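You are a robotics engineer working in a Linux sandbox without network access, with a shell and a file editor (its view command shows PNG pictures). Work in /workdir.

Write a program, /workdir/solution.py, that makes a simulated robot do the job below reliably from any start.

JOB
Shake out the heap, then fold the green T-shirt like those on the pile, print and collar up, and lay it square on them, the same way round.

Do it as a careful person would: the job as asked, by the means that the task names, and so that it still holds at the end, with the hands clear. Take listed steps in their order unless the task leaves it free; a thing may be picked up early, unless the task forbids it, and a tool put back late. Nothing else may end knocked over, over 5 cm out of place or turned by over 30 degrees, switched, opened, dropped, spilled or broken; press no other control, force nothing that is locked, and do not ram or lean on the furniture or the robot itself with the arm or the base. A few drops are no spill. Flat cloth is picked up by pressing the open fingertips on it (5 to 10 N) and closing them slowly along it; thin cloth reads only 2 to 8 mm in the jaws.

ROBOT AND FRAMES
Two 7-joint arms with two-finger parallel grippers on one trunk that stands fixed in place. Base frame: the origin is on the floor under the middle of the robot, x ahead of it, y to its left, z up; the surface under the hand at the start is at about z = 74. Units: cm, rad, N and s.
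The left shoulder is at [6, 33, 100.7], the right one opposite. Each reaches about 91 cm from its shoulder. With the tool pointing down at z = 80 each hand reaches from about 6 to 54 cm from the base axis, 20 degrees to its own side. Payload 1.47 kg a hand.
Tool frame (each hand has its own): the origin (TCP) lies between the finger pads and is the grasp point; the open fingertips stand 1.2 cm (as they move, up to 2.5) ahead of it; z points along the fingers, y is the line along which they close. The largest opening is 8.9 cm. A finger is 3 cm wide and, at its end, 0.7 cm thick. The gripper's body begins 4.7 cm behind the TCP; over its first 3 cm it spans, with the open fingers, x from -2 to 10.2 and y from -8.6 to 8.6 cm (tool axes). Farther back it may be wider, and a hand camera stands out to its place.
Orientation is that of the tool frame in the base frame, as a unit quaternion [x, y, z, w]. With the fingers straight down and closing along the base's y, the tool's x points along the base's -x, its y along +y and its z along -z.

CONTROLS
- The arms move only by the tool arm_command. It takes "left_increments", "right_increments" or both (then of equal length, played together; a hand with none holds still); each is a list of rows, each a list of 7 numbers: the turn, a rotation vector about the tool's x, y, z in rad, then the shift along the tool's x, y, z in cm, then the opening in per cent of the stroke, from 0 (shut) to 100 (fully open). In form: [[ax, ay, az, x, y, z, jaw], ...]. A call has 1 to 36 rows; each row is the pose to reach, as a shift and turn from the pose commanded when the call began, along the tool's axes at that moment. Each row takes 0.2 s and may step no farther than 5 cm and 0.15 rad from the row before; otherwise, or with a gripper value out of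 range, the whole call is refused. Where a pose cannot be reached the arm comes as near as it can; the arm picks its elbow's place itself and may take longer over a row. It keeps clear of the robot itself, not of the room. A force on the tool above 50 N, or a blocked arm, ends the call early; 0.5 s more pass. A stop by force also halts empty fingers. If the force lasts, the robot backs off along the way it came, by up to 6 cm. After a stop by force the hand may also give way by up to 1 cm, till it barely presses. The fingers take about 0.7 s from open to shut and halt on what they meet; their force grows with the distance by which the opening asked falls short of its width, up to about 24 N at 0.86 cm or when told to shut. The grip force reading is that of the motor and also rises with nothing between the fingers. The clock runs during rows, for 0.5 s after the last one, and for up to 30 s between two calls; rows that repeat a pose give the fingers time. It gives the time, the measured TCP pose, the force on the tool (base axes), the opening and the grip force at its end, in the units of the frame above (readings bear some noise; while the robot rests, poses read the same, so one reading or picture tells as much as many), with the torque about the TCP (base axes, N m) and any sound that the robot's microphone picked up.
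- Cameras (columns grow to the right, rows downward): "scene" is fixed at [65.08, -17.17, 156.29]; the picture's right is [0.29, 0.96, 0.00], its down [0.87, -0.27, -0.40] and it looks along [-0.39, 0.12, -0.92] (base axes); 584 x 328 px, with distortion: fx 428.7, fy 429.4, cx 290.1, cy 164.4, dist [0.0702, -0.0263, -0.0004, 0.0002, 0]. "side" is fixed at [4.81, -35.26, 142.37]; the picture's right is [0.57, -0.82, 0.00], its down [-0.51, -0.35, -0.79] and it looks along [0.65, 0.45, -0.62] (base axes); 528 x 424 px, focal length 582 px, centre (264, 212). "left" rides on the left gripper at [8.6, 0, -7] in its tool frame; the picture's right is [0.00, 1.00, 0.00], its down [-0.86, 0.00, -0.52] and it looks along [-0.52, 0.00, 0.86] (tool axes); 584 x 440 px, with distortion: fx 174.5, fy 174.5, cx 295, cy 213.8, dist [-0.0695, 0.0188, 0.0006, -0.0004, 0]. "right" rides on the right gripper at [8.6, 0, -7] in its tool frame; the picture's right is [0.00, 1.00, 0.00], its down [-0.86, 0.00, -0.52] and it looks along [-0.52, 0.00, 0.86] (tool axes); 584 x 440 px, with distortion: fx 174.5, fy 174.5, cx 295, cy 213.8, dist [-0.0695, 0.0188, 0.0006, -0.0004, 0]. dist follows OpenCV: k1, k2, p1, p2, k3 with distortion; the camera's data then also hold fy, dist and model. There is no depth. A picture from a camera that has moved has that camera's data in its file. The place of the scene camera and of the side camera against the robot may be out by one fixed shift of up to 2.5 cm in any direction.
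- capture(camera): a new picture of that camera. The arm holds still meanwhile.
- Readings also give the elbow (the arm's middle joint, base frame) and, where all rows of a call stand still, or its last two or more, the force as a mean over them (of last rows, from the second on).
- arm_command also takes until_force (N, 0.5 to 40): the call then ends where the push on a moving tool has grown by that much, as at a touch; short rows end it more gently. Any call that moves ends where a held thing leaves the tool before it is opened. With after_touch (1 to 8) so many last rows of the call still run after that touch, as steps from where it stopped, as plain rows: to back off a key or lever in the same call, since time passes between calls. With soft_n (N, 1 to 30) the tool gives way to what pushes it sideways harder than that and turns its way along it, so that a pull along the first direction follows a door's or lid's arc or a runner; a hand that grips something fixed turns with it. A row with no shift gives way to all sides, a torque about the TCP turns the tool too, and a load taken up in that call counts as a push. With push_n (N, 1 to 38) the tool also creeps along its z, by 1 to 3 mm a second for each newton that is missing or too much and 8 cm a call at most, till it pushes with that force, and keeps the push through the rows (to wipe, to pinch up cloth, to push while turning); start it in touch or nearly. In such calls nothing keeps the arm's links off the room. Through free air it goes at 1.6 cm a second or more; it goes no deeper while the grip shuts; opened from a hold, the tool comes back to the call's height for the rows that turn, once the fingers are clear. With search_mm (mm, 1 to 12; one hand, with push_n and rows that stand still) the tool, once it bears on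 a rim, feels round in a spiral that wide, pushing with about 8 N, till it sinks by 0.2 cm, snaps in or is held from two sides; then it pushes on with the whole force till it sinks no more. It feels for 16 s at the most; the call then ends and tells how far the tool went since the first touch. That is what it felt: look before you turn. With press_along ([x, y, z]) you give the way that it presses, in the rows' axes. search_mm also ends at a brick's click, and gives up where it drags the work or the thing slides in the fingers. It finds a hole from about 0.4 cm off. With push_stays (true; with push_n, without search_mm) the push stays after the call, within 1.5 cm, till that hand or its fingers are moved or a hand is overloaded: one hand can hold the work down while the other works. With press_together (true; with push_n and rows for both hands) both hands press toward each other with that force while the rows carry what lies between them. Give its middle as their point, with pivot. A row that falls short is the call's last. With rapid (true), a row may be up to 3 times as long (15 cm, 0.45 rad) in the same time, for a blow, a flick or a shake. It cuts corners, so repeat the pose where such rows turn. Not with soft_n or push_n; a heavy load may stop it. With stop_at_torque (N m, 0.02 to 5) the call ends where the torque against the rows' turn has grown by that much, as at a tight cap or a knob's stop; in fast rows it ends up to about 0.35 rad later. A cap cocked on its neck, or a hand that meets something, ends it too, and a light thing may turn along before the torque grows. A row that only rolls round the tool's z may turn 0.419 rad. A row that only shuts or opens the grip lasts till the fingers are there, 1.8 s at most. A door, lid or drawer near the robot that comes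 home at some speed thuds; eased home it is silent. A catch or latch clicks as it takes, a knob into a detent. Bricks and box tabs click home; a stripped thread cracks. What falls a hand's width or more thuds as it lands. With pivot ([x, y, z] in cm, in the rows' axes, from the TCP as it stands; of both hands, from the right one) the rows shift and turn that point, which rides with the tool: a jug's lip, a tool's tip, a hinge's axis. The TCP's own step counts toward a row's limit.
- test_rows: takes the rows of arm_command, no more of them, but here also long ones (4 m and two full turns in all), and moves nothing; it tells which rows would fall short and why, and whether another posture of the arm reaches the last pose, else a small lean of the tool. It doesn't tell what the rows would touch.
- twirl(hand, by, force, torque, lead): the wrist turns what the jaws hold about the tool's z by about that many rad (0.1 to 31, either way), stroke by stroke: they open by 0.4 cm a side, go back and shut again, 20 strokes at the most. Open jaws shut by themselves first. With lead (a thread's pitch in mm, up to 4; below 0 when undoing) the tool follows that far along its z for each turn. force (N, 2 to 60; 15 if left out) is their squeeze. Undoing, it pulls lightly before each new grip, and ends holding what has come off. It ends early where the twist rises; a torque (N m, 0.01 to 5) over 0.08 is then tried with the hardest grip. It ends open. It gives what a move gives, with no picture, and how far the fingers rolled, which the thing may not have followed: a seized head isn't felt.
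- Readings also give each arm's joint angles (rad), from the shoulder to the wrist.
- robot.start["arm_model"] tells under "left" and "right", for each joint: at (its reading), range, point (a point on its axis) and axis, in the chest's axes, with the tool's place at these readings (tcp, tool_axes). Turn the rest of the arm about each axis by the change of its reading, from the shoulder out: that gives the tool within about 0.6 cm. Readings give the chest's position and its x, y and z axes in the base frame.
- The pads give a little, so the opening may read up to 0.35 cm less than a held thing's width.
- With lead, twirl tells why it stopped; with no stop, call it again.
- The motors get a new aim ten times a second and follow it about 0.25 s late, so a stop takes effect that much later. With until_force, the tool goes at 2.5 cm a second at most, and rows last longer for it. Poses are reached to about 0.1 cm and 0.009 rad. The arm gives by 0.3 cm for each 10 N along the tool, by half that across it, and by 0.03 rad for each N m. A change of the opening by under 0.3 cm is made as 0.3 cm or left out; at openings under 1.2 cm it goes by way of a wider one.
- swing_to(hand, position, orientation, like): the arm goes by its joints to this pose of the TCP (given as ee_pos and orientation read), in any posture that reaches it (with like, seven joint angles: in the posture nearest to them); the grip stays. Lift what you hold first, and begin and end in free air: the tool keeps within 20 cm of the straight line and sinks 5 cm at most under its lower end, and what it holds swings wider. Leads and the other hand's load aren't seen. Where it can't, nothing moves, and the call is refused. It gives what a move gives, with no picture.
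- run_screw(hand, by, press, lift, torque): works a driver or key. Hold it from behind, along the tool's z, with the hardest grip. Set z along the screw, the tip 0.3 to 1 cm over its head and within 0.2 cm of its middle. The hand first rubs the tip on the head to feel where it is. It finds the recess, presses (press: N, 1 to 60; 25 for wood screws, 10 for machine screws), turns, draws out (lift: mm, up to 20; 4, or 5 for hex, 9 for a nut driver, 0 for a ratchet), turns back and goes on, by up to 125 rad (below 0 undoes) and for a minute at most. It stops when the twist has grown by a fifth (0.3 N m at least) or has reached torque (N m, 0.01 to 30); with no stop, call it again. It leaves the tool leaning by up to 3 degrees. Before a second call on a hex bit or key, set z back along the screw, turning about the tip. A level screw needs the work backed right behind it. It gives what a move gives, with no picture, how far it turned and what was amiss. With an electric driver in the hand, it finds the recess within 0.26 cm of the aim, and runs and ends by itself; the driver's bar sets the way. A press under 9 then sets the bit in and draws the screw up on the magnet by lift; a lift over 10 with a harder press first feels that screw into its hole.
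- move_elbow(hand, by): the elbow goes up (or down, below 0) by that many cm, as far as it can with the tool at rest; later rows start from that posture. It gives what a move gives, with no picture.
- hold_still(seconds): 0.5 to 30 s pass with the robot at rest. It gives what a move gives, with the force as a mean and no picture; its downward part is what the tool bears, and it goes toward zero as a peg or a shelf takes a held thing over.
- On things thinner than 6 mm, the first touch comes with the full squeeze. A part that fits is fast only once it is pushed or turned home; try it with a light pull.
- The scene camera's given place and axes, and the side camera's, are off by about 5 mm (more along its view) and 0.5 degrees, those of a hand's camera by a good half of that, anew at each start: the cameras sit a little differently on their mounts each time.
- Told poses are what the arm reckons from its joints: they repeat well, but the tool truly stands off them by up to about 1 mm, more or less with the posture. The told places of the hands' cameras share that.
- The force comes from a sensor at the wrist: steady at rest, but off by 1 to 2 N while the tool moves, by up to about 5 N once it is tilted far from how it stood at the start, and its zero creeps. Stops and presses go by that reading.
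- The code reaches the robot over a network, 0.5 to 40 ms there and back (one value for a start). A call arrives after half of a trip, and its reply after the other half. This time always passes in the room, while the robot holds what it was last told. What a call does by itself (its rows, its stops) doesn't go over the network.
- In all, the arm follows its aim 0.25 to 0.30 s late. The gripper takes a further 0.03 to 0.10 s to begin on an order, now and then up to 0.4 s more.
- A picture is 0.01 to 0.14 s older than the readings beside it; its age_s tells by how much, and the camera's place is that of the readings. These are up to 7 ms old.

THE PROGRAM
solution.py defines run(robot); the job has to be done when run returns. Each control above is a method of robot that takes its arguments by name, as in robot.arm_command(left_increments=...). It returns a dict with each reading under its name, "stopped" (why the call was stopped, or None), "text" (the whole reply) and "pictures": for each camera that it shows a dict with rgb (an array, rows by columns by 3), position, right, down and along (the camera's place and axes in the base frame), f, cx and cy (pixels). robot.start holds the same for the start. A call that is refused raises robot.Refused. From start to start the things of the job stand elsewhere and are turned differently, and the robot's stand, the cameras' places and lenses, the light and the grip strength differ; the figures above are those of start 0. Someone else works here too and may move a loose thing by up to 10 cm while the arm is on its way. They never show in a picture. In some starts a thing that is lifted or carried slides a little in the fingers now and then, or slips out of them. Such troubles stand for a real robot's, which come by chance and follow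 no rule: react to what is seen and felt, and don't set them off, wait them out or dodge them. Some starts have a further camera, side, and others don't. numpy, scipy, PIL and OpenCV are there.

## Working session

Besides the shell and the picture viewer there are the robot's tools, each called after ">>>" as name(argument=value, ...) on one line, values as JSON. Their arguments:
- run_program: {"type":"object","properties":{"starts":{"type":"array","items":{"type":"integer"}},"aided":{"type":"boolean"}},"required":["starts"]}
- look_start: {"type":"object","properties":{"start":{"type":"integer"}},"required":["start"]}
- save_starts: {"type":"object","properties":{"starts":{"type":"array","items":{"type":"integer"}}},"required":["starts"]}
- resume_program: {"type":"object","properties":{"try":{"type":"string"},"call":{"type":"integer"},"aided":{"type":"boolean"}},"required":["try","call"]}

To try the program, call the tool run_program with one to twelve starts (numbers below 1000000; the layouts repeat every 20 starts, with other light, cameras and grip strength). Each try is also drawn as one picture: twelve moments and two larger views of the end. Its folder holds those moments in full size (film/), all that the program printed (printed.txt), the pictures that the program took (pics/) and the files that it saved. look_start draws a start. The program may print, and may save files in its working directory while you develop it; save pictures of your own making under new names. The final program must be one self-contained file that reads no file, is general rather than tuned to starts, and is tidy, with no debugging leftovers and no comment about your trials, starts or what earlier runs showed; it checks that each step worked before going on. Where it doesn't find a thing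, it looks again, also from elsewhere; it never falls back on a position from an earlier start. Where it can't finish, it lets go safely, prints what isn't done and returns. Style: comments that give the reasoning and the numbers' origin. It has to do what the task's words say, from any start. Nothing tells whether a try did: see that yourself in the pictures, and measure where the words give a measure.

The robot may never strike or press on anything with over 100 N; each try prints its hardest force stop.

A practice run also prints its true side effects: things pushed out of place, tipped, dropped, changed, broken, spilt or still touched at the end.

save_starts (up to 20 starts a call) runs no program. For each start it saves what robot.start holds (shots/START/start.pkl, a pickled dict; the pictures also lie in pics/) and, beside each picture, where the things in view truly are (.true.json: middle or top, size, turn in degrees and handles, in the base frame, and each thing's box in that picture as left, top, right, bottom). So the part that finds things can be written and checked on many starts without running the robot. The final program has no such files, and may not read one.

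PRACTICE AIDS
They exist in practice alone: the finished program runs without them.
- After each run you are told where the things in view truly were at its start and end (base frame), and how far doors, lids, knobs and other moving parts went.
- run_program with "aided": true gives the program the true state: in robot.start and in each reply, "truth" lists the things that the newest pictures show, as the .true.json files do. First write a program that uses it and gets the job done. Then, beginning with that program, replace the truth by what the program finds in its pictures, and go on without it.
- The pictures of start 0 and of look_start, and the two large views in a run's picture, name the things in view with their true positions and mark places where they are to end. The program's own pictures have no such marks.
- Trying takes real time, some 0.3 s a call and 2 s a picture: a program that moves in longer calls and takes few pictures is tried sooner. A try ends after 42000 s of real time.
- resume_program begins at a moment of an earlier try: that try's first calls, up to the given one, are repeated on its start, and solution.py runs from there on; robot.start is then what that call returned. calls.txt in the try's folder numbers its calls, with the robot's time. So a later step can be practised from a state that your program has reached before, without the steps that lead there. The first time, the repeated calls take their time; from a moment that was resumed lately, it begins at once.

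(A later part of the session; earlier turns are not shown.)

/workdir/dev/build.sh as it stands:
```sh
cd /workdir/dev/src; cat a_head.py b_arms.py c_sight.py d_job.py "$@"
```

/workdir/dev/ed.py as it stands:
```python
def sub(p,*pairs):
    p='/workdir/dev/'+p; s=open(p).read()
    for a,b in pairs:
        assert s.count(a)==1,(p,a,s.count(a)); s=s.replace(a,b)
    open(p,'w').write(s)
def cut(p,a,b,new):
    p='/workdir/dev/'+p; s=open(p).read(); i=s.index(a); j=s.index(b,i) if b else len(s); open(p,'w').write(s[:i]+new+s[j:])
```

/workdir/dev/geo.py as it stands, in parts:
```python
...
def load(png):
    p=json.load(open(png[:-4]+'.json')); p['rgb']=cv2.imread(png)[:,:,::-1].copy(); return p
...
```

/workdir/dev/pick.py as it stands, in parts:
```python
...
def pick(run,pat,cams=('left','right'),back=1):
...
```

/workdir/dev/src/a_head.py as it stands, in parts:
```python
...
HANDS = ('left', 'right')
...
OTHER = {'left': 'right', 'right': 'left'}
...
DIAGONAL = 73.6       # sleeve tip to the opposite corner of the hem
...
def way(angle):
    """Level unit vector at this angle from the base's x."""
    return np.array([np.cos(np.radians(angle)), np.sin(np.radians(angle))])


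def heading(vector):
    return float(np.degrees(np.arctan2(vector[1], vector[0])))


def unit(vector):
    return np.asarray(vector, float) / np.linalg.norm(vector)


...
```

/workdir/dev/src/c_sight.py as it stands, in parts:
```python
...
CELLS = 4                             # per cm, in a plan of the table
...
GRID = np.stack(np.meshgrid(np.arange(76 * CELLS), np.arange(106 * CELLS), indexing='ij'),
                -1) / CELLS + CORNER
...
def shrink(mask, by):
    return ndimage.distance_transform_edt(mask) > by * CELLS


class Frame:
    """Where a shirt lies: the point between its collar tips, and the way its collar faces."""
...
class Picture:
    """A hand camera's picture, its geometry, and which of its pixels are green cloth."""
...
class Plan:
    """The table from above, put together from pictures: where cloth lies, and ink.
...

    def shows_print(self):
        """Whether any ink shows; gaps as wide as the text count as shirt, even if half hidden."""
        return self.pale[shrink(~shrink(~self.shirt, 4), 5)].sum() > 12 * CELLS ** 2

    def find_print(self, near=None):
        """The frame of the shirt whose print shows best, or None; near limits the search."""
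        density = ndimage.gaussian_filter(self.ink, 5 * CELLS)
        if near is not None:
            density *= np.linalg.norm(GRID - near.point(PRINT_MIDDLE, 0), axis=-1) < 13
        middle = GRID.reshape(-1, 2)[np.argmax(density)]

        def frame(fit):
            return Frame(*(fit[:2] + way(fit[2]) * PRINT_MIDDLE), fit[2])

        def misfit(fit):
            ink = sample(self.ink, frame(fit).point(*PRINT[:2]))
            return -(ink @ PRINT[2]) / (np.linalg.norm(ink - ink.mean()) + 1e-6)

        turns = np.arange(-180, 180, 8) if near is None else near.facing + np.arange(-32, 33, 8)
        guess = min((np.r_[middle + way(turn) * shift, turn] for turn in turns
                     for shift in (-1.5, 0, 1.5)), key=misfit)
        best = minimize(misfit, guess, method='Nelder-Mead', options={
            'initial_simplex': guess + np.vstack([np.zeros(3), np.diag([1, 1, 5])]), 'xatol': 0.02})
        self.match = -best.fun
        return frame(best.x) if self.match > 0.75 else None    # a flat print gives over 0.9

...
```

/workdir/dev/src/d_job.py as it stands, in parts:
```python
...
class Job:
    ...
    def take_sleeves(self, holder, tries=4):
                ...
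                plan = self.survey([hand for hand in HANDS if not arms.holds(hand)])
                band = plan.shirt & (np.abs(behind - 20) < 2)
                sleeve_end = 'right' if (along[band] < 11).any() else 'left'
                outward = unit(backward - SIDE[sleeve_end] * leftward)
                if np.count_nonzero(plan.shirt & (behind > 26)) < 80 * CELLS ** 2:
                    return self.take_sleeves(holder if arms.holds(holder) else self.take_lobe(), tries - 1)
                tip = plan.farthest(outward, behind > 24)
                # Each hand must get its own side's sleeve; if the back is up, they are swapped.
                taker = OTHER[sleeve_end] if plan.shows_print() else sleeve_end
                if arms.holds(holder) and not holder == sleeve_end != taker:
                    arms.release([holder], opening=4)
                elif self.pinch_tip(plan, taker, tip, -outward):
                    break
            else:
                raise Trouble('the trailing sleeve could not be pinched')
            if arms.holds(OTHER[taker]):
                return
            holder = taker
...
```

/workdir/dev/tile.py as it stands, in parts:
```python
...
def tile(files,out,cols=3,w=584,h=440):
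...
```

```bash
cd /workdir/dev; cat kin.py; cat m2.py; cat sl2.sh mosaic.py endv.py pick.py
```

```text
import sys,os,numpy as np,collections,io,contextlib
sys.path.insert(0,'/workdir/dev')
import mock; from mock import Mock
exec(os.popen('bash /workdir/dev/build.sh').read())
V=eval('dict(%s)'%(sys.argv[2] if len(sys.argv)>2 else '')); globals().update({k:v for k,v in V.items() if k.isupper()})
for n in eval(sys.argv[1]):
    m=Mock(n,'/tmp/m/k',init=lambda m:None,pics=False); m.kine=True; j=Job(m); x,y,a=m.c.pile; j.pile=Frame(*([x,y]+way(np.degrees(a))*17.1),np.degrees(a)); A=j.arms
    j.picture=lambda h:None; my=j.middle_line(); m.note=lambda *a:m.warn.append('%d:'%m.calls+' '.join(map(str,a)))
    def pinch(T,level=74.7,opening=5):
        ab=lambda h:{k:pinch_aim(k,p,yaw,level,opening)+np.eye(7)[2]*h for k,(p,yaw) in T.items()}
        A.move(ab(9),step=12); A.move(dict(ab(2),rows=2),ab(.6)); A.jaws(list(T),0,rows=4,wait=3,push=7)
    try:
        j.look(); shirt=Frame(V.get('x0',33),my+V.get('dy',0),180+V.get('turn',0)); downs={'left':9,'right':34}
        pinch(j.side_targets(shirt,downs) if hasattr(j,'side_targets') else {h:(shirt.point(downs[h],-PACK_WIDTH/2),yaw) for h,yaw in zip(HANDS,(shirt.facing,shirt.facing-180))})
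        j.lay_on_pile(36,downs,shirt); j.look()
    except Trouble as e: print('TROUBLE',e)
    print(n,np.round([x,y,np.degrees(a)],1),' | '.join(w.replace('near ','') for w in m.warn))
import sys,os,glob,numpy as np,pickle,time
sys.path.insert(0,'/workdir/dev')
import mock; from mock import Mock; from tile import tile
exec(os.popen('bash /workdir/dev/build.sh').read())
name=sys.argv[1]; n=int(sys.argv[2]); begin=sys.argv[3]; code=sys.argv[4]; V=eval('dict(%s)'%(sys.argv[5] if len(sys.argv)>5 else '')); out='/tmp/m/'+name; globals().update({k:v for k,v in V.items() if k.isupper()})
os.system('rm -rf '+out); os.makedirs(out); os.chdir(out)
def init(m):
    c=m.c
    if begin.startswith('heap'): return m.heap(int(begin[4:]))
    if begin=='u': c.flat((85,-28),np.pi,0); c.X[:,2]+=4
    elif begin=='h': c.flat((94,-18),np.pi,0); c.X[:,2]+=4
    elif begin=='t': c.flat((24,-14),0,1); c.X[:,2]+=4
    else: c.X[:]=np.load('/tmp/m/%s.npy'%begin)
    for k in range(60): c.step()
m=Mock(n,out,init=init,**V.get('kw',{})); t0=time.time(); job=j=Job(m); x,y,a=m.c.pile
def save(k): np.save('/tmp/m/%s_%s.npy'%(name,k),m.c.X)
try:
    if code!='run(m)': j.pile=Frame(*([x,y]+way(np.degrees(a))*17.1),np.degrees(a))
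    exec(code)
except Exception:
    import traceback; traceback.print_exc()
print(m.score()); print('sim %.0f real %.0f'%(m.t,time.time()-t0))
F=sorted(glob.glob('f*.jpg')); F=[F[i] for i in V['show'] if i<len(F)] if 'show' in V else F; tile([cv2.imread(f) for f in F],'/workdir/view/%s.jpg'%name,V.get('cols',6),320,260)
# compact log: bash dev/sl2.sh RUN [from-regex] [to-regex]
python3 - "$@" <<'PY'
import sys,re
L=open('/workdir/runs/%s/log.txt'%sys.argv[1]).read().split('\n'); a=int(sys.argv[2]) if len(sys.argv)>2 else 0; b=int(sys.argv[3]) if len(sys.argv)>3 else 9999; n=0; lastT=None
for l in L:
    m=re.match(r'  (\d+) ',l)
    if m: n=int(m.group(1))
    if not a<=n<=b or ' cap ' in l or l.startswith('  File') or l.startswith('    ') and 'T[' not in l and '!!' not in l: continue
    if re.match(r'> (spread|fold |lay_diagonal|take_sleeves|pinch)',l) or not l.strip(): continue
    if ' go ' in l and not re.search(r'w0\.',l) and ' q[' not in l: continue
    if 'T[' in l:
        v=[round(float(x)) for x in re.findall(r'-?\d+\.?\d*',l)]
        if v==lastT: continue
        lastT=v; l='      hR%d,%d,%d hL%d,%d,%d sL%d,%d,%d sR%d,%d,%d n%d,%d,%d'%tuple(v[:15]) if len(v)>=15 else l
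    l=re.sub(r' dt[\d.]+ real\d+','',l); l=re.sub(r'(-?\d+\.\d+)(?=[ \]])',lambda m:m.group(1),l)
    print(l[:200])
PY
import sys; sys.path.insert(0,'/workdir/dev')
from geo import *; from tile import tile; from pick import pick
def mosaic(fs,z=74.4,k=dict(x=(18,96),y=(-56,46),s=5),label=''):
    acc=0;W=0
    for f in fs:
        p=load(f); rgb=p['rgb'].astype(np.float32); r,c=np.indices(rgb.shape[:2]); clear=(r<226+.75*np.maximum(np.abs(c-p['cx'])-115,0)) if p['f']<250 else r>=0
        o=ortho(dict(p,rgb=np.dstack([rgb,clear.astype(np.float32)])),z,**k); s=k['s']; X,Y=np.meshgrid(k['x'][1]-(np.arange(o.shape[0])+.5)/s,k['y'][1]-(np.arange(o.shape[1])+.5)/s,indexing='ij')
        w=(o[...,3]>.99)/(((X-p['position'][0])**2+(Y-p['position'][1])**2)/1000+1)**8; acc=acc+o[...,:3]*w[...,None]; W=W+w
    im=np.clip(acc/(W[...,None]+1e-30)*1.45,0,255).astype(np.uint8); im=grid(im,**k)[:,:,::-1].copy()
    cv2.putText(im,label or fs[0].split('/')[-3]+' '+fs[0].split('/')[-1][:3],(30,30),0,.5,(0,255,255),1); return im
if __name__=='__main__':
    ims=[mosaic(fs) for run in sys.argv[3:] for fs in pick(run,sys.argv[2])]
    tile(ims,'/workdir/view/t.jpg',int(sys.argv[1]),510,390); print(len(ims))
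"""end views in the pile's frame: python3 dev/endv.py RUN..."""
import sys,re,glob; sys.path.insert(0,'/workdir/dev')
from geo import *; from tile import tile
LAY=json.load(open('/workdir/dev/layouts.json'))
def view(f,pose,z,s=9):
    p=load(f); x,y,a=pose; e=np.array([np.cos(a),np.sin(a)]); n=np.array([-e[1],e[0]])
    U,V=np.meshgrid(25-np.arange(50*s)/s,21-np.arange(42*s)/s,indexing='ij'); P=np.dstack([[x,y]+U[...,None]*e+V[...,None]*n,np.full(U.shape,z)])
    uv=project(p,P).astype(np.float32); im=cv2.remap(p['rgb'],uv[...,0],uv[...,1],cv2.INTER_CUBIC).astype(float); im=(255*np.clip(im/np.percentile(im,90)*.9,0,1)**.75).astype(np.uint8)[:,:,::-1].copy()
    for (u0,u1,w),c in (((17.1,-18,13.9),(255,255,0)),((18.6+1.5,-18.6-1.5,14.3+1.5),(0,0,255))): cv2.rectangle(im,(int((21-w)*s),int((25-u0)*s)),(int((21+w)*s),int((25-u1)*s)),c,1)
    cv2.putText(im,f.split('/')[-3]+' '+f.split('/')[-1][:-4]+' z%.0f'%z,(4,14),0,.45,(0,0,255),1); return im
if __name__=='__main__':
    ims=[]
    for run in sys.argv[1:]:
        n=int(run.split('start')[1])%20; x,y,yaw=LAY[str(n)]; pose=(x,y,np.radians(yaw+90)); g=lambda c:sorted(glob.glob('/workdir/runs/%s/pics/*_%s.png'%(run,c)))
        ims.append([view(g('left')[1],pose,77.1),view(g('left')[-2],pose,79.5)])
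    tile([r[i] for i in range(2) for r in ims],'/workdir/view/t.jpg',len(ims),378,450)
"""pictures that the program took just before a log line: pick(run, regex) -> list of lists of files"""
import re,glob,sys
def calls(run):
    return sorted(glob.glob('/workdir/runs/%s/pics/*.png'%run))
def pick(run,pat,cams=('left','right'),back=1):
    L=open('/workdir/runs/%s/log.txt'%run).read().split('\n'); out=[]; cur=[]; k={'left':0,'right':0}
    files={c:[f for f in calls(run) if f.endswith(c+'.png')][1:] for c in k}; fresh=True
    for l in L:
        m=re.match(r'  \d+ cap (\w+)',l)
        if m:
            c=m.group(1)
            if fresh: cur=[]
            fresh=False; cur.append(files[c][k[c]]); k[c]+=1
        elif ' go ' in l: fresh=True
        if re.search(pat,l): out.append(list(cur))
    return out
```

```bash
cd /workdir/dev; bash sl2.sh 010_start13 | head -120
```

```text
lane 13 {'HEM_INSET': 1.2, 'TUCK_X': 28, 'SPREAD_X': 27}
> find_pile [] 
< find_print F(69.7 23.6 -4.5) match 0.98
> take_lobe [] 
  8 swing right [0.07 0.36 0.07 0.94 -0.04 1.6 -2.4]
< shift_in [0.00 -0.50] 
  15 go 7 push t14.6 l[59.7 4.3 77.2] F[0 1 6] w0.48
      hR64,-7,74 hL54,-9,74 sL62,3,75 sR62,-14,74 n44,-4,74
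< pinch {left:[59.5 4.4]} 
< take_lobe left 
> take_lowest [left] 
  18 go 4 t16.7 l[59.6 4.3 103.5] F[-1 0 0] w0.48 r[38.1 -36.0 120.1] F[0 0 -1] w8.88
      hR64,-7,74 hL54,-8,74 sL62,3,101 sR62,-14,74 n48,1,74
  21 go 14 t20.9 l[49.8 6.0 165.0] F[-1 0 -1] w0.41 r[61.5 -18.5 91.0] F[-1 0 -1] w8.88
      hR47,9,88 hL57,7,110 sL51,3,166 sR58,10,98 n58,-3,132
      hR46,10,89 hL57,8,111 sL51,3,166 sR57,11,98 n58,-3,132
      hR46,10,89 hL56,8,111 sL51,3,166 sR57,11,98 n58,-2,131
      hR46,10,89 hL56,8,111 sL51,3,166 sR57,11,98 n58,-3,131
  36 go 4 t26.5 r[46.0 8.7 90.4] F[-1 0 -1] w0.41
      hR46,11,88 hL56,8,111 sL51,3,166 sR57,11,98 n58,-2,131
< take_lowest 76.4 
  39 go 9 t28.9 l[33.8 26.2 122.0] F[0 -1 0] w0.37 r[46.0 -46.1 121.9] F[0 1 -1] w0.41
      hR46,-48,120 hL45,-16,91 sL34,24,120 sR40,-24,78 n37,11,89
  42 go 9 t31.4 l[68.0 32.3 82.9] F[-1 -1 0] w0.37 r[80.7 -40.1 79.5] F[0 1 -2] w0.41
      hR81,-42,77 hL60,-14,74 sL68,30,81 sR42,-23,74 n45,11,78
      hR80,-40,75 hL59,-14,74 sL69,30,81 sR42,-23,74 n45,11,78
< lay_diagonal [left {left:[68.1 32.2] right:[80.8 -40.0]}] 
      hR80,-40,75 hL59,-14,74 sL68,30,81 sR42,-23,74 n45,11,78
< farthest [42.1 -25.4] 
< shows_print True 
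< shift_in [0.00 0.25] 
  59 go 7 push t40.8 r[43.5 -23.3 76.8] F[0 1 7] w0.48
      hR80,-40,75 hL59,-14,74 sL68,30,81 sR42,-23,75 n45,11,78
< pinch {right:[43.3 -23.4]} 
> lay_by_sleeves [] 
  62 go 12 t43.7 l[36.1 13.9 130.0] F[-1 -1 0] w0.37 r[36.0 -41.9 129.7] F[0 0 -1] w0.37
      hR35,-40,76 hL33,7,75 sL36,12,128 sR36,-41,128 n31,-11,109
  65 go 9 t46.4 l[79.9 13.9 80.1] F[0 0 1] w0.37 r[79.7 -42.1 79.8] F[0 0 -1] w0.37
      hR41,-39,74 hL44,6,74 sL81,12,78 sR80,-41,78 n63,-12,75
      hR41,-39,74 hL44,6,74 sL82,12,74 sR79,-42,77 n63,-12,75
> take_hem [] 
< find_print F(69.7 23.7 -4.0) match 0.94
< farthest [37.4 -17.3] 
< farthest [41.5 8.2] 
< farthest [39.9 -38.3] 
< shift_in [-0.75 0.50] 
< shift_in [-0.25 -0.25] 
  77 go 3 t55.0 l[41.8 7.5 77.4] F[0 0 0] w4.96 r[40.9 -37.4 77.2] F[0 0 0] w5.03 q[-1.08 0.07 0.94 2.7 -0.13 0.44 -1.6]
  78 go 7 push t56.9 l[42.1 7.3 76.9] F[0 1 9] w0.55 r[40.9 -37.4 76.5] F[-2 1 6] w0.44 q[-1.07 0.10 0.91 2.7 -0.20 0.41 -1.5]
      hR41,-39,75 hL43,6,74 sL80,13,74 sR79,-42,77 n63,-12,75
< pinch {left:[41.9 7.5] right:[40.9 -37.4]} 
< take_hem 44.9 
> shake_and_spread [44.9] 
  81 go 9 t59.9 l[44.4 7.4 143.5] F[0 0 -1] w0.37 r[44.1 -38.0 143.8] F[0 0 -1] w0.44
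      hR45,-40,143 hL44,6,134 sL47,8,98 sR47,-36,94 n44,-7,85
  84 go 10 t63.5 l[44.0 8.0 147.9] F[-1 0 0] w0.37 r[44.0 -37.9 148.1] F[0 1 -1] w0.44
      hR45,-40,147 hL44,6,138 sL46,9,103 sR45,-34,98 n44,-6,89
  87 go 10 t66.1 l[27.0 8.0 142.0] F[-1 0 -1] w0.37 r[27.0 -37.9 142.1] F[0 0 -2] w0.44
      hR28,-40,141 hL25,6,132 sL29,9,96 sR26,-34,91 n25,-6,83
  90 go 10 t69.4 l[54.2 8.0 108.5] F[0 0 0] w0.37 r[54.0 -38.0 108.0] F[0 0 -1] w0.44 q[-1.16 0.04 1.07 1.7 -0.03 1.43 -1.6]
      hR54,-40,107 hL51,7,97 sL34,9,77 sR28,-36,76 n26,-8,74
  93 go 9 t72.5 l[86.0 8.0 77.9] F[-1 0 0] w0.37 r[85.9 -37.9 78.0] F[-1 0 -1] w0.44
      hR86,-40,77 hL80,6,75 sL46,7,77 sR41,-41,76 n36,-7,74
      hR87,-40,76 hL80,6,76 sL46,7,77 sR41,-41,76 n36,-7,74
> take_middle [] 
< find_print F(69.6 23.7 -4.0) match 0.94
< find_print F(30.7 -6.2 170.8) match 0.96
< edge None 
< edge 24.0 
< shift_in [0.25 1.25] 
< shift_in [0.50 0.25] 
  106 go 7 push t83.9 l[70.0 10.2 77.2] F[-2 0 5] w3.03 r[63.5 -33.2 76.7] F[0 0 6] w0.48
      hR84,-41,77 hL80,6,76 sL47,6,76 sR43,-41,76 n37,-8,74
  109 go 2 t84.8 l[70.0 10.2 77.2] F[1 -1 5] w3.03 r[63.5 -33.2 76.7] F[1 1 6] w0.48
< pinch {left:[69.9 10.3] right:[63.2 -33.3]} 
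< take_middle 44.0 
> fold_hem_under [44.0] 
  112 go 12 t88.6 l[27.8 7.6 116.0] F[0 0 0] w3.03 r[28.2 -37.7 115.9] F[0 0 -2] w0.48
      hR28,-42,83 hL36,-38,76 sL37,-24,74 sR23,-41,92 n24,-30,74
  115 go 11 t91.5 l[66.5 7.5 79.1] F[0 -1 20] w3.37 r[66.0 -37.7 77.6] F[-1 0 0] w0.48
      hR39,-42,78 hL42,-38,75 sL41,-24,76 sR46,-43,78 n30,-31,75
      hR39,-42,78 hL42,-38,75 sL41,-24,75 sR46,-43,78 n30,-31,75
> take_side [] 
< find_print F(71.9 24.8 7.9) match 0.97
< find_print None match 0.42
Traceback (most recent call last):
<run_path>.Trouble: the halved shirt does not show its print
```

```bash
cd /workdir/dev; cat geo.py; python3 mosaic.py 3 'shows_print' 010_start13 010_start0 010_start2 010_start17 010_start15 010_start8
```

```text
import numpy as np, cv2, json, pickle
def project(p, P):
    P=np.asarray(P,float); d=P-np.asarray(p['position'])
    x=d@np.asarray(p['right']); y=d@np.asarray(p['down']); z=d@np.asarray(p['along'])
    zz=np.maximum(z,1e-3); a=x/zz; b=y/zz
    k=p.get('dist'); ok=z>1
    if k is not None:
        k1,k2,p1,p2,k3=k; r2=a*a+b*b
        ok&=r2<(6.5 if p['f']<250 else 1.3)
        s=1+k1*r2+k2*r2**2+k3*r2**3
        a,b=a*s+2*p1*a*b+p2*(r2+2*a*a), b*s+p1*(r2+2*b*b)+2*p2*a*b
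    u=p['f']*a+p['cx']; v=p.get('fy',p['f'])*b+p['cy']
    return np.stack([np.where(ok,u,-1e4),np.where(ok,v,-1e4)],-1)
def ortho(p,z=74,x=(10,95),y=(-90,60),s=6):
    X,Y=np.meshgrid(x[1]-(np.arange(int((x[1]-x[0])*s))+.5)/s, y[1]-(np.arange(int((y[1]-y[0])*s))+.5)/s,indexing='ij')
    uv=project(p,np.stack([X,Y,np.full_like(X,z)],-1)).astype(np.float32)
    return cv2.remap(p['rgb'],uv[...,0],uv[...,1],cv2.INTER_CUBIC)
def grid(im,x=(10,95),y=(-90,60),s=6):
    im=im.copy()
    for v in range(int(np.ceil(x[0]/10))*10,int(x[1])+1,10):
        r=int((x[1]-v)*s); ov=im.copy(); cv2.line(ov,(0,r),(im.shape[1],r),(255,255,0),1); im=cv2.addWeighted(ov,.35,im,.65,0); cv2.putText(im,str(v),(2,r-2),0,.4,(255,255,0),1)
    for v in range(int(np.ceil(y[0]/10))*10,int(y[1])+1,10):
        c=int((y[1]-v)*s); ov=im.copy(); cv2.line(ov,(c,0),(c,im.shape[0]),(255,255,0),1); im=cv2.addWeighted(ov,.35,im,.65,0); cv2.putText(im,str(v),(c+2,12),0,.4,(255,255,0),1)
    return im
def load(png):
    p=json.load(open(png[:-4]+'.json')); p['rgb']=cv2.imread(png)[:,:,::-1].copy(); return p
def save(name,rgb): cv2.imwrite(name,rgb[:,:,::-1])
12
```

View /workdir/view/t.jpg

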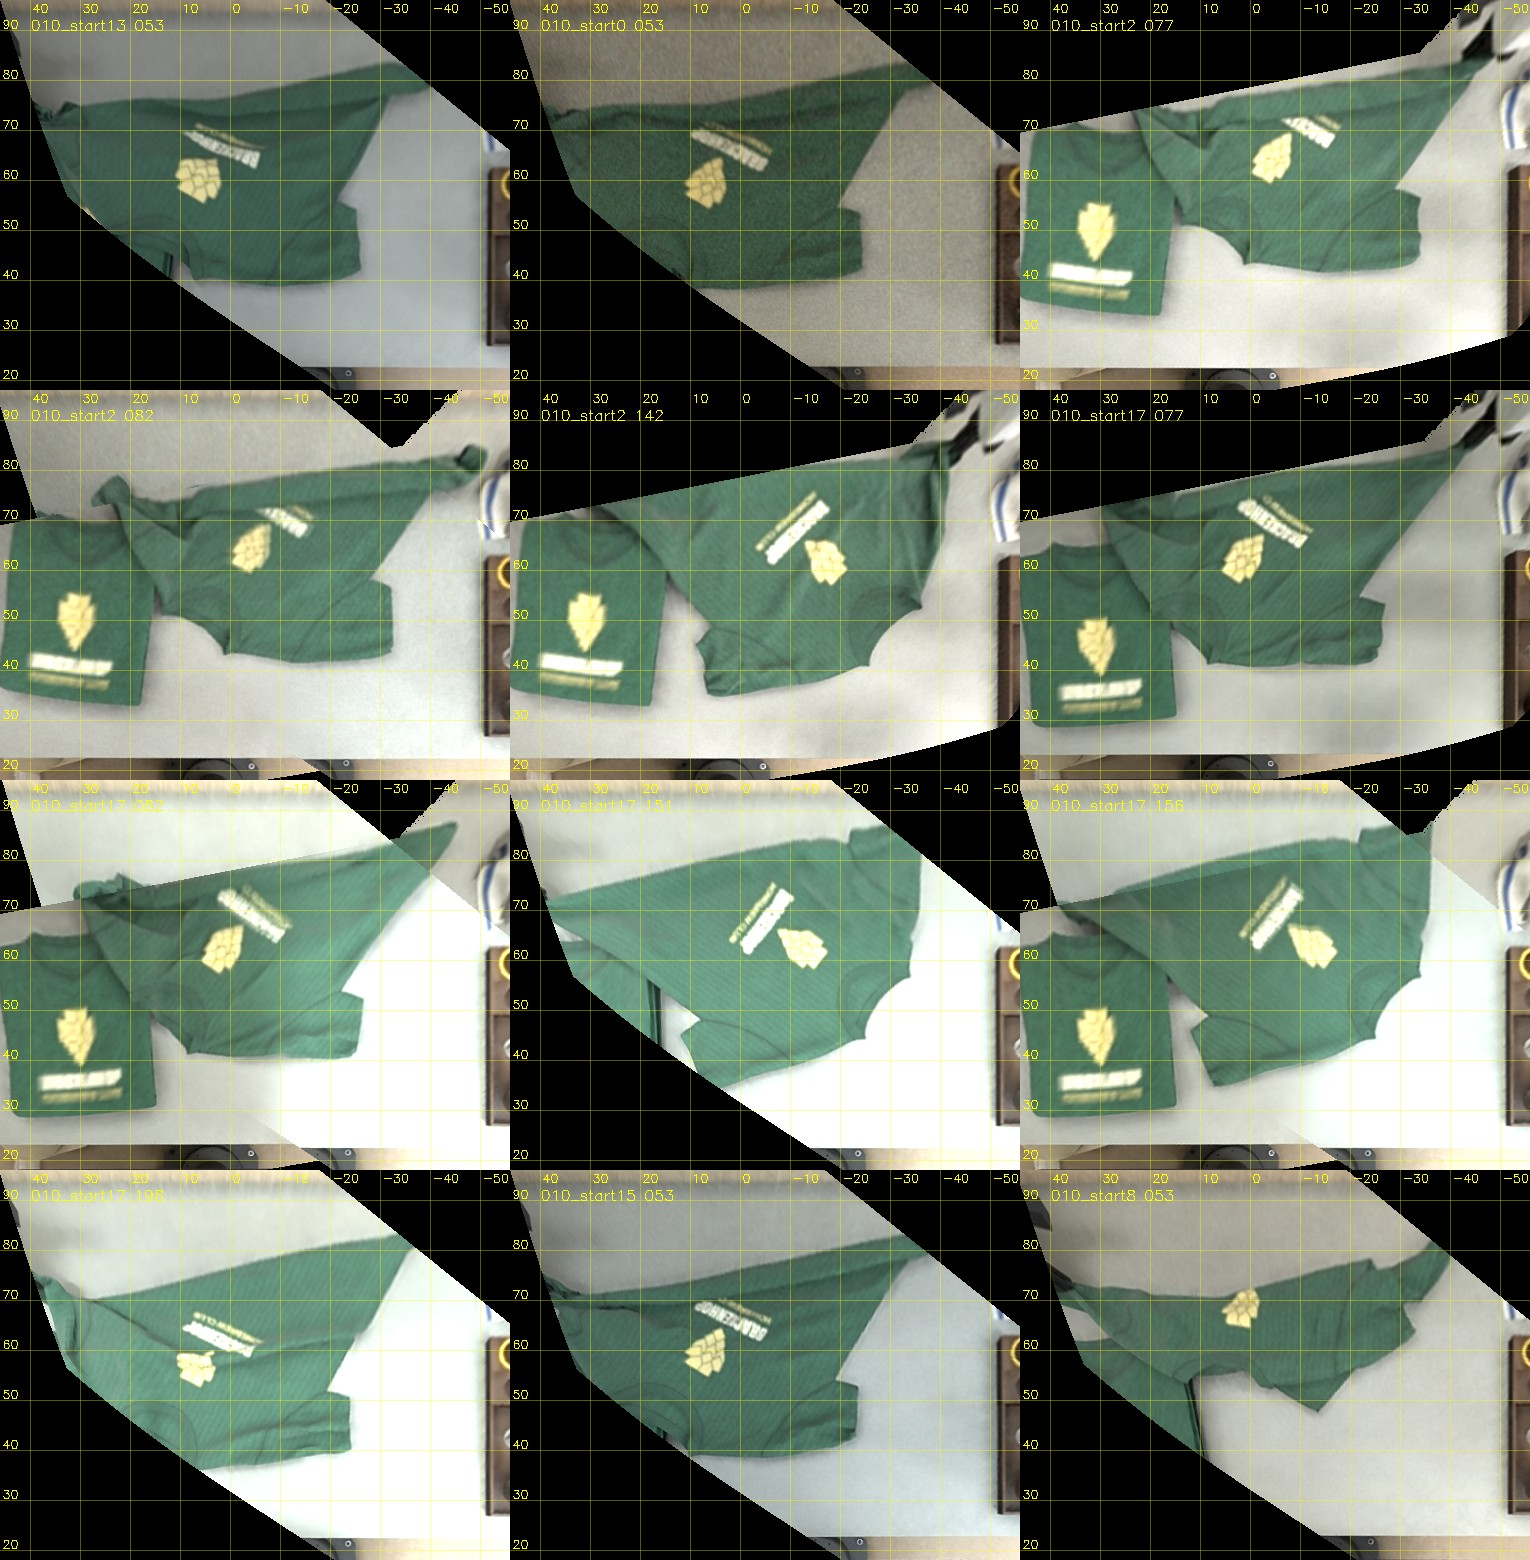

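```bash
cd /workdir/dev; cat > /tmp/t1.py <<'E'
import sys,os,re; sys.path.insert(0,'/workdir/dev')
from geo import *; from pick import pick; from tile import tile
exec(os.popen('bash /workdir/dev/build.sh').read())
LAY=json.load(open('/workdir/dev/layouts.json'))
ims=[]
for run in ['010_start13','010_start0','010_start15','010_start8']:
    n=int(run.split('start')[1]); x,y,yaw=LAY[str(n)]; a=yaw+90; pile=Frame(*([x,y]+way(a)*17.1),a)
    import glob
    casts={c:Picture(load(sorted(glob.glob('/workdir/runs/%s/pics/*_%s.png'%(run,c)))[1])).cast for c in HANDS}
    for fs in pick(run,'shows_print')[:1]:
        P=Plan([Picture(load(f),casts[f[:-4].split('_')[-1]]) for f in fs],74.4,pile)
        m=shrink(~shrink(~P.shirt,4),5); print(run,P.pale[m].sum()/16,P.ink.sum()/16)
        im=np.dstack([m*80,P.shirt*120,P.pale*255]).astype(np.uint8)[::-1,::-1].copy(); ims.append(im)
tile(ims,'/workdir/view/t.jpg',2,424,304)
E
python3 /tmp/t1.py
```

```text
010_start13 13.616941468470031 0.0
010_start0 74.89154859253176 30.83019268226053
010_start15 65.84082299084912 65.49802538177391
010_start8 14.34909849910764 0.0
```

View /workdir/view/t.jpg

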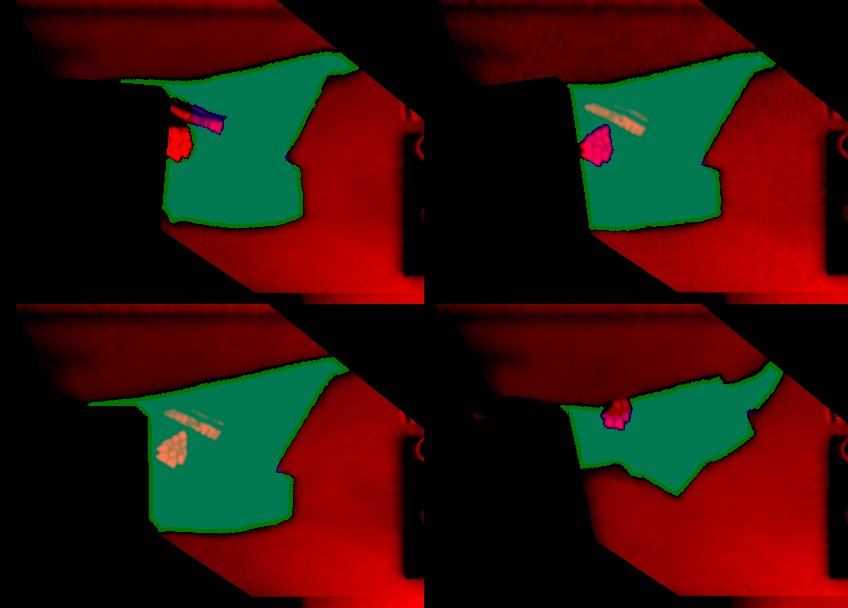

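```bash
cd /workdir/dev; python3 - <<'E'
from ed import sub,cut
cut('src/c_sight.py','    def shows_print(self):','    def find_print','')
sub('src/d_job.py',("""                taker = OTHER[sleeve_end] if plan.shows_print() else sleeve_end
""","""                chest = (np.abs(along - DIAGONAL / 2) < 10) & (np.abs(behind - 14) < 8)
                print_up = plan.pale[chest].sum() > 10 * CELLS ** 2
                taker = OTHER[sleeve_end] if print_up else sleeve_end
"""))
E
cat > /tmp/t1.py <<'E'
import sys,os,re,glob; sys.path.insert(0,'/workdir/dev')
from geo import *; from pick import pick; from tile import tile
exec(os.popen('bash /workdir/dev/build.sh').read())
LAY=json.load(open('/workdir/dev/layouts.json'))
for run in ['010_start13','010_start0','010_start15','010_start8','010_start2','010_start17']:
    n=int(run.split('start')[1]); x,y,yaw=LAY[str(n)]; a=yaw+90; pile=Frame(*([x,y]+way(a)*17.1),a)
    casts={c:Picture(load(sorted(glob.glob('/workdir/runs/%s/pics/*_%s.png'%(run,c)))[1])).cast for c in HANDS}
    E=[]; 
    for l in open('/workdir/runs/%s/log.txt'%run):
        if l.startswith('< lay_diagonal'): e=np.array([float(v) for v in re.findall(r'-?\d+\.\d+',l)]).reshape(2,2)
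        if 'shows_print' in l: E.append(e)
    for fs,e in zip(pick(run,'shows_print'),E):
        P=Plan([Picture(load(f),casts[f[:-4].split('_')[-1]]) for f in fs],74.4,pile)
        lw=unit(e[0]-e[1]); bw=way(heading(lw)+90); along,behind=(GRID-e[1])@lw,(GRID-e[1])@bw
        chest = (np.abs(along - DIAGONAL / 2) < 10) & (np.abs(behind - 14) < 8)
        print(run,round(P.pale[chest].sum()/16), round(P.seen[chest].mean(),2))
E
python3 /tmp/t1.py; python3 kin.py "range(20)" 2>&1 | cut -c1-220
```

```text
010_start13 26 1.0
010_start0 24 1.0
010_start15 25 1.0
010_start8 16 1.0
010_start2 47 1.0
010_start2 41 1.0
010_start2 34 1.0
010_start17 49 1.0
010_start17 42 1.0
010_start17 54 1.0
010_start17 54 1.0
010_start17 20 1.0
0 [51.6 26.1  8. ] 2:right j5/j7 limit 0.2 | 3:arms 8-12 1.0 | 4:arms 8-12 1.4 | 6:arms 8-12 -0.4 | 6:arms 7-13 -0.2 | 6:arms 7-14 0.1
1 [44.9 28.5  8. ] 2:right j5/j7 limit 0.2 | 3:arms 8-12 1.2 | 4:arms 8-13 1.5 | 6:arms 8-12 -0.2 | 6:arms 7-13 -0.1 | 6:arms 7-14 0.3
2 [51.8 29.1 -7. ] 2:right j5/j7 limit 0.2 | 6:arms 8-12 0.1 | 6:arms 8-13 0.4 | 6:arms 7-13 0.3 | 6:arms 7-14 0.6 | 10:arms 12-8 -0.6
3 [ 53.6  26.8 -11. ] 2:right j5/j7 limit 0.2 | 3:arms 8-12 1.0 | 4:arms 8-12 1.4 | 6:arms 8-12 -0.4 | 6:arms 7-13 -0.2 | 6:arms 7-14 0.1 | 9:arms 13-8 1.5 | 10:arms 13-8 1.4 | 10:arms 12-8 -1.5
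4 [ 47.5  26.4 -11. ] 2:right j5/j7 limit 0.2 | 3:arms 8-12 1.0 | 4:arms 8-12 1.4 | 6:arms 8-12 -0.4 | 6:arms 7-13 -0.2 | 6:arms 7-14 0.1 | 9:right trunk 0.4 | 10:arms 12-8 0.5
5 [50.2 27.5  1. ] 2:right j5/j7 limit 0.2 | 6:arms 8-12 0.2 | 6:arms 8-13 0.4 | 6:arms 7-13 0.3 | 6:arms 7-14 0.6
6 [47.9 25.8  5. ] 1:right j5/j7 limit 0.2 | 2:right j5/j7 limit 0.2 | 3:arms 8-12 1.0 | 4:arms 8-12 1.4 | 6:arms 8-12 -0.4 | 6:arms 7-13 -0.2 | 6:arms 7-14 0.1
7 [50.3 31.  -1. ] 6:arms 8-12 1.2 | 6:arms 8-13 1.2 | 6:arms 4-4 1.4 | 10:arms 12-8 0.8
8 [45.5 24.8 12. ] 2:right j5/j7 limit 0.2 | 3:arms 8-12 1.0 | 4:arms 8-12 1.4 | 6:arms 8-12 -0.4 | 6:arms 7-13 -0.2 | 6:arms 7-14 0.1
9 [49.2 26.7 -8. ] 2:right j5/j7 limit 0.2 | 3:arms 8-12 1.0 | 4:arms 8-12 1.4 | 6:arms 8-12 -0.4 | 6:arms 7-13 -0.2 | 6:arms 7-14 0.1 | 10:arms 12-8 0.6
10 [48.3 27.7 -6. ] 2:right j5/j7 limit 0.2 | 3:arms 8-12 1.2 | 4:arms 8-13 1.5 | 6:arms 8-12 -0.2 | 6:arms 7-13 -0.1 | 6:arms 7-14 0.2 | 10:arms 12-8 1.1
11 [46.7 28.8  1. ] 2:right j5/j7 limit 0.2 | 6:arms 8-12 0.6 | 6:arms 8-13 0.7 | 6:arms 7-13 0.8 | 6:arms 7-14 1.0
12 [49.5 25.5  0. ] 2:right j5/j7 limit 0.2 | 3:arms 8-12 1.1 | 4:arms 8-13 1.4 | 6:arms 8-12 -0.4 | 6:arms 7-13 -0.2 | 6:arms 7-14 0.1
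13 [52.5 24.3 -5. ] 2:right j5/j7 limit 0.2 | 3:arms 8-12 1.0 | 4:arms 8-12 1.4 | 6:arms 8-12 -0.4 | 6:arms 7-13 -0.2 | 6:arms 7-14 0.1 | 10:arms 12-8 1.1
14 [52.4 26.1  0. ] 2:right j5/j7 limit 0.2 | 3:arms 8-12 1.2 | 4:arms 8-13 1.5 | 6:arms 8-12 -0.2 | 6:arms 7-13 -0.0 | 6:arms 7-14 0.3
15 [47.2 28.3  1. ] 2:right j5/j7 limit 0.2 | 6:arms 8-13 0.6 | 6:arms 8-12 0.4 | 6:arms 7-13 0.6 | 6:arms 7-14 0.8
16 [55.5 24.8 12. ] 1:right j5/j7 limit 0.2 | 2:right j5/j7 limit 0.2 | 3:arms 8-12 1.0 | 4:arms 8-12 1.4 | 6:arms 8-12 -0.4 | 6:arms 7-13 -0.2 | 6:arms 7-14 0.1
17 [46.6 29.1  5. ] 2:right j5/j7 limit 0.2 | 6:arms 8-12 0.3 | 6:arms 8-13 0.4 | 6:arms 7-13 0.4 | 6:arms 7-14 0.7
18 [50.6 28.1 -3. ] 2:right j5/j7 limit 0.2 | 6:arms 8-12 0.2 | 6:arms 8-13 0.4 | 6:arms 7-13 0.3 | 6:arms 7-14 0.6 | 10:arms 12-8 1.0
19 [ 52.9  27.7 -12. ] 2:right j5/j7 limit 0.2 | 3:arms 8-12 1.0 | 4:arms 8-12 1.4 | 6:arms 8-12 -0.4 | 6:arms 7-13 -0.2 | 6:arms 7-14 0.1 | 8:arms 11-5 1.4 | 9:arms 13-8 1.5 | 10:arms 13-8 1.4 | 10:arms 12-8 -1.7
```

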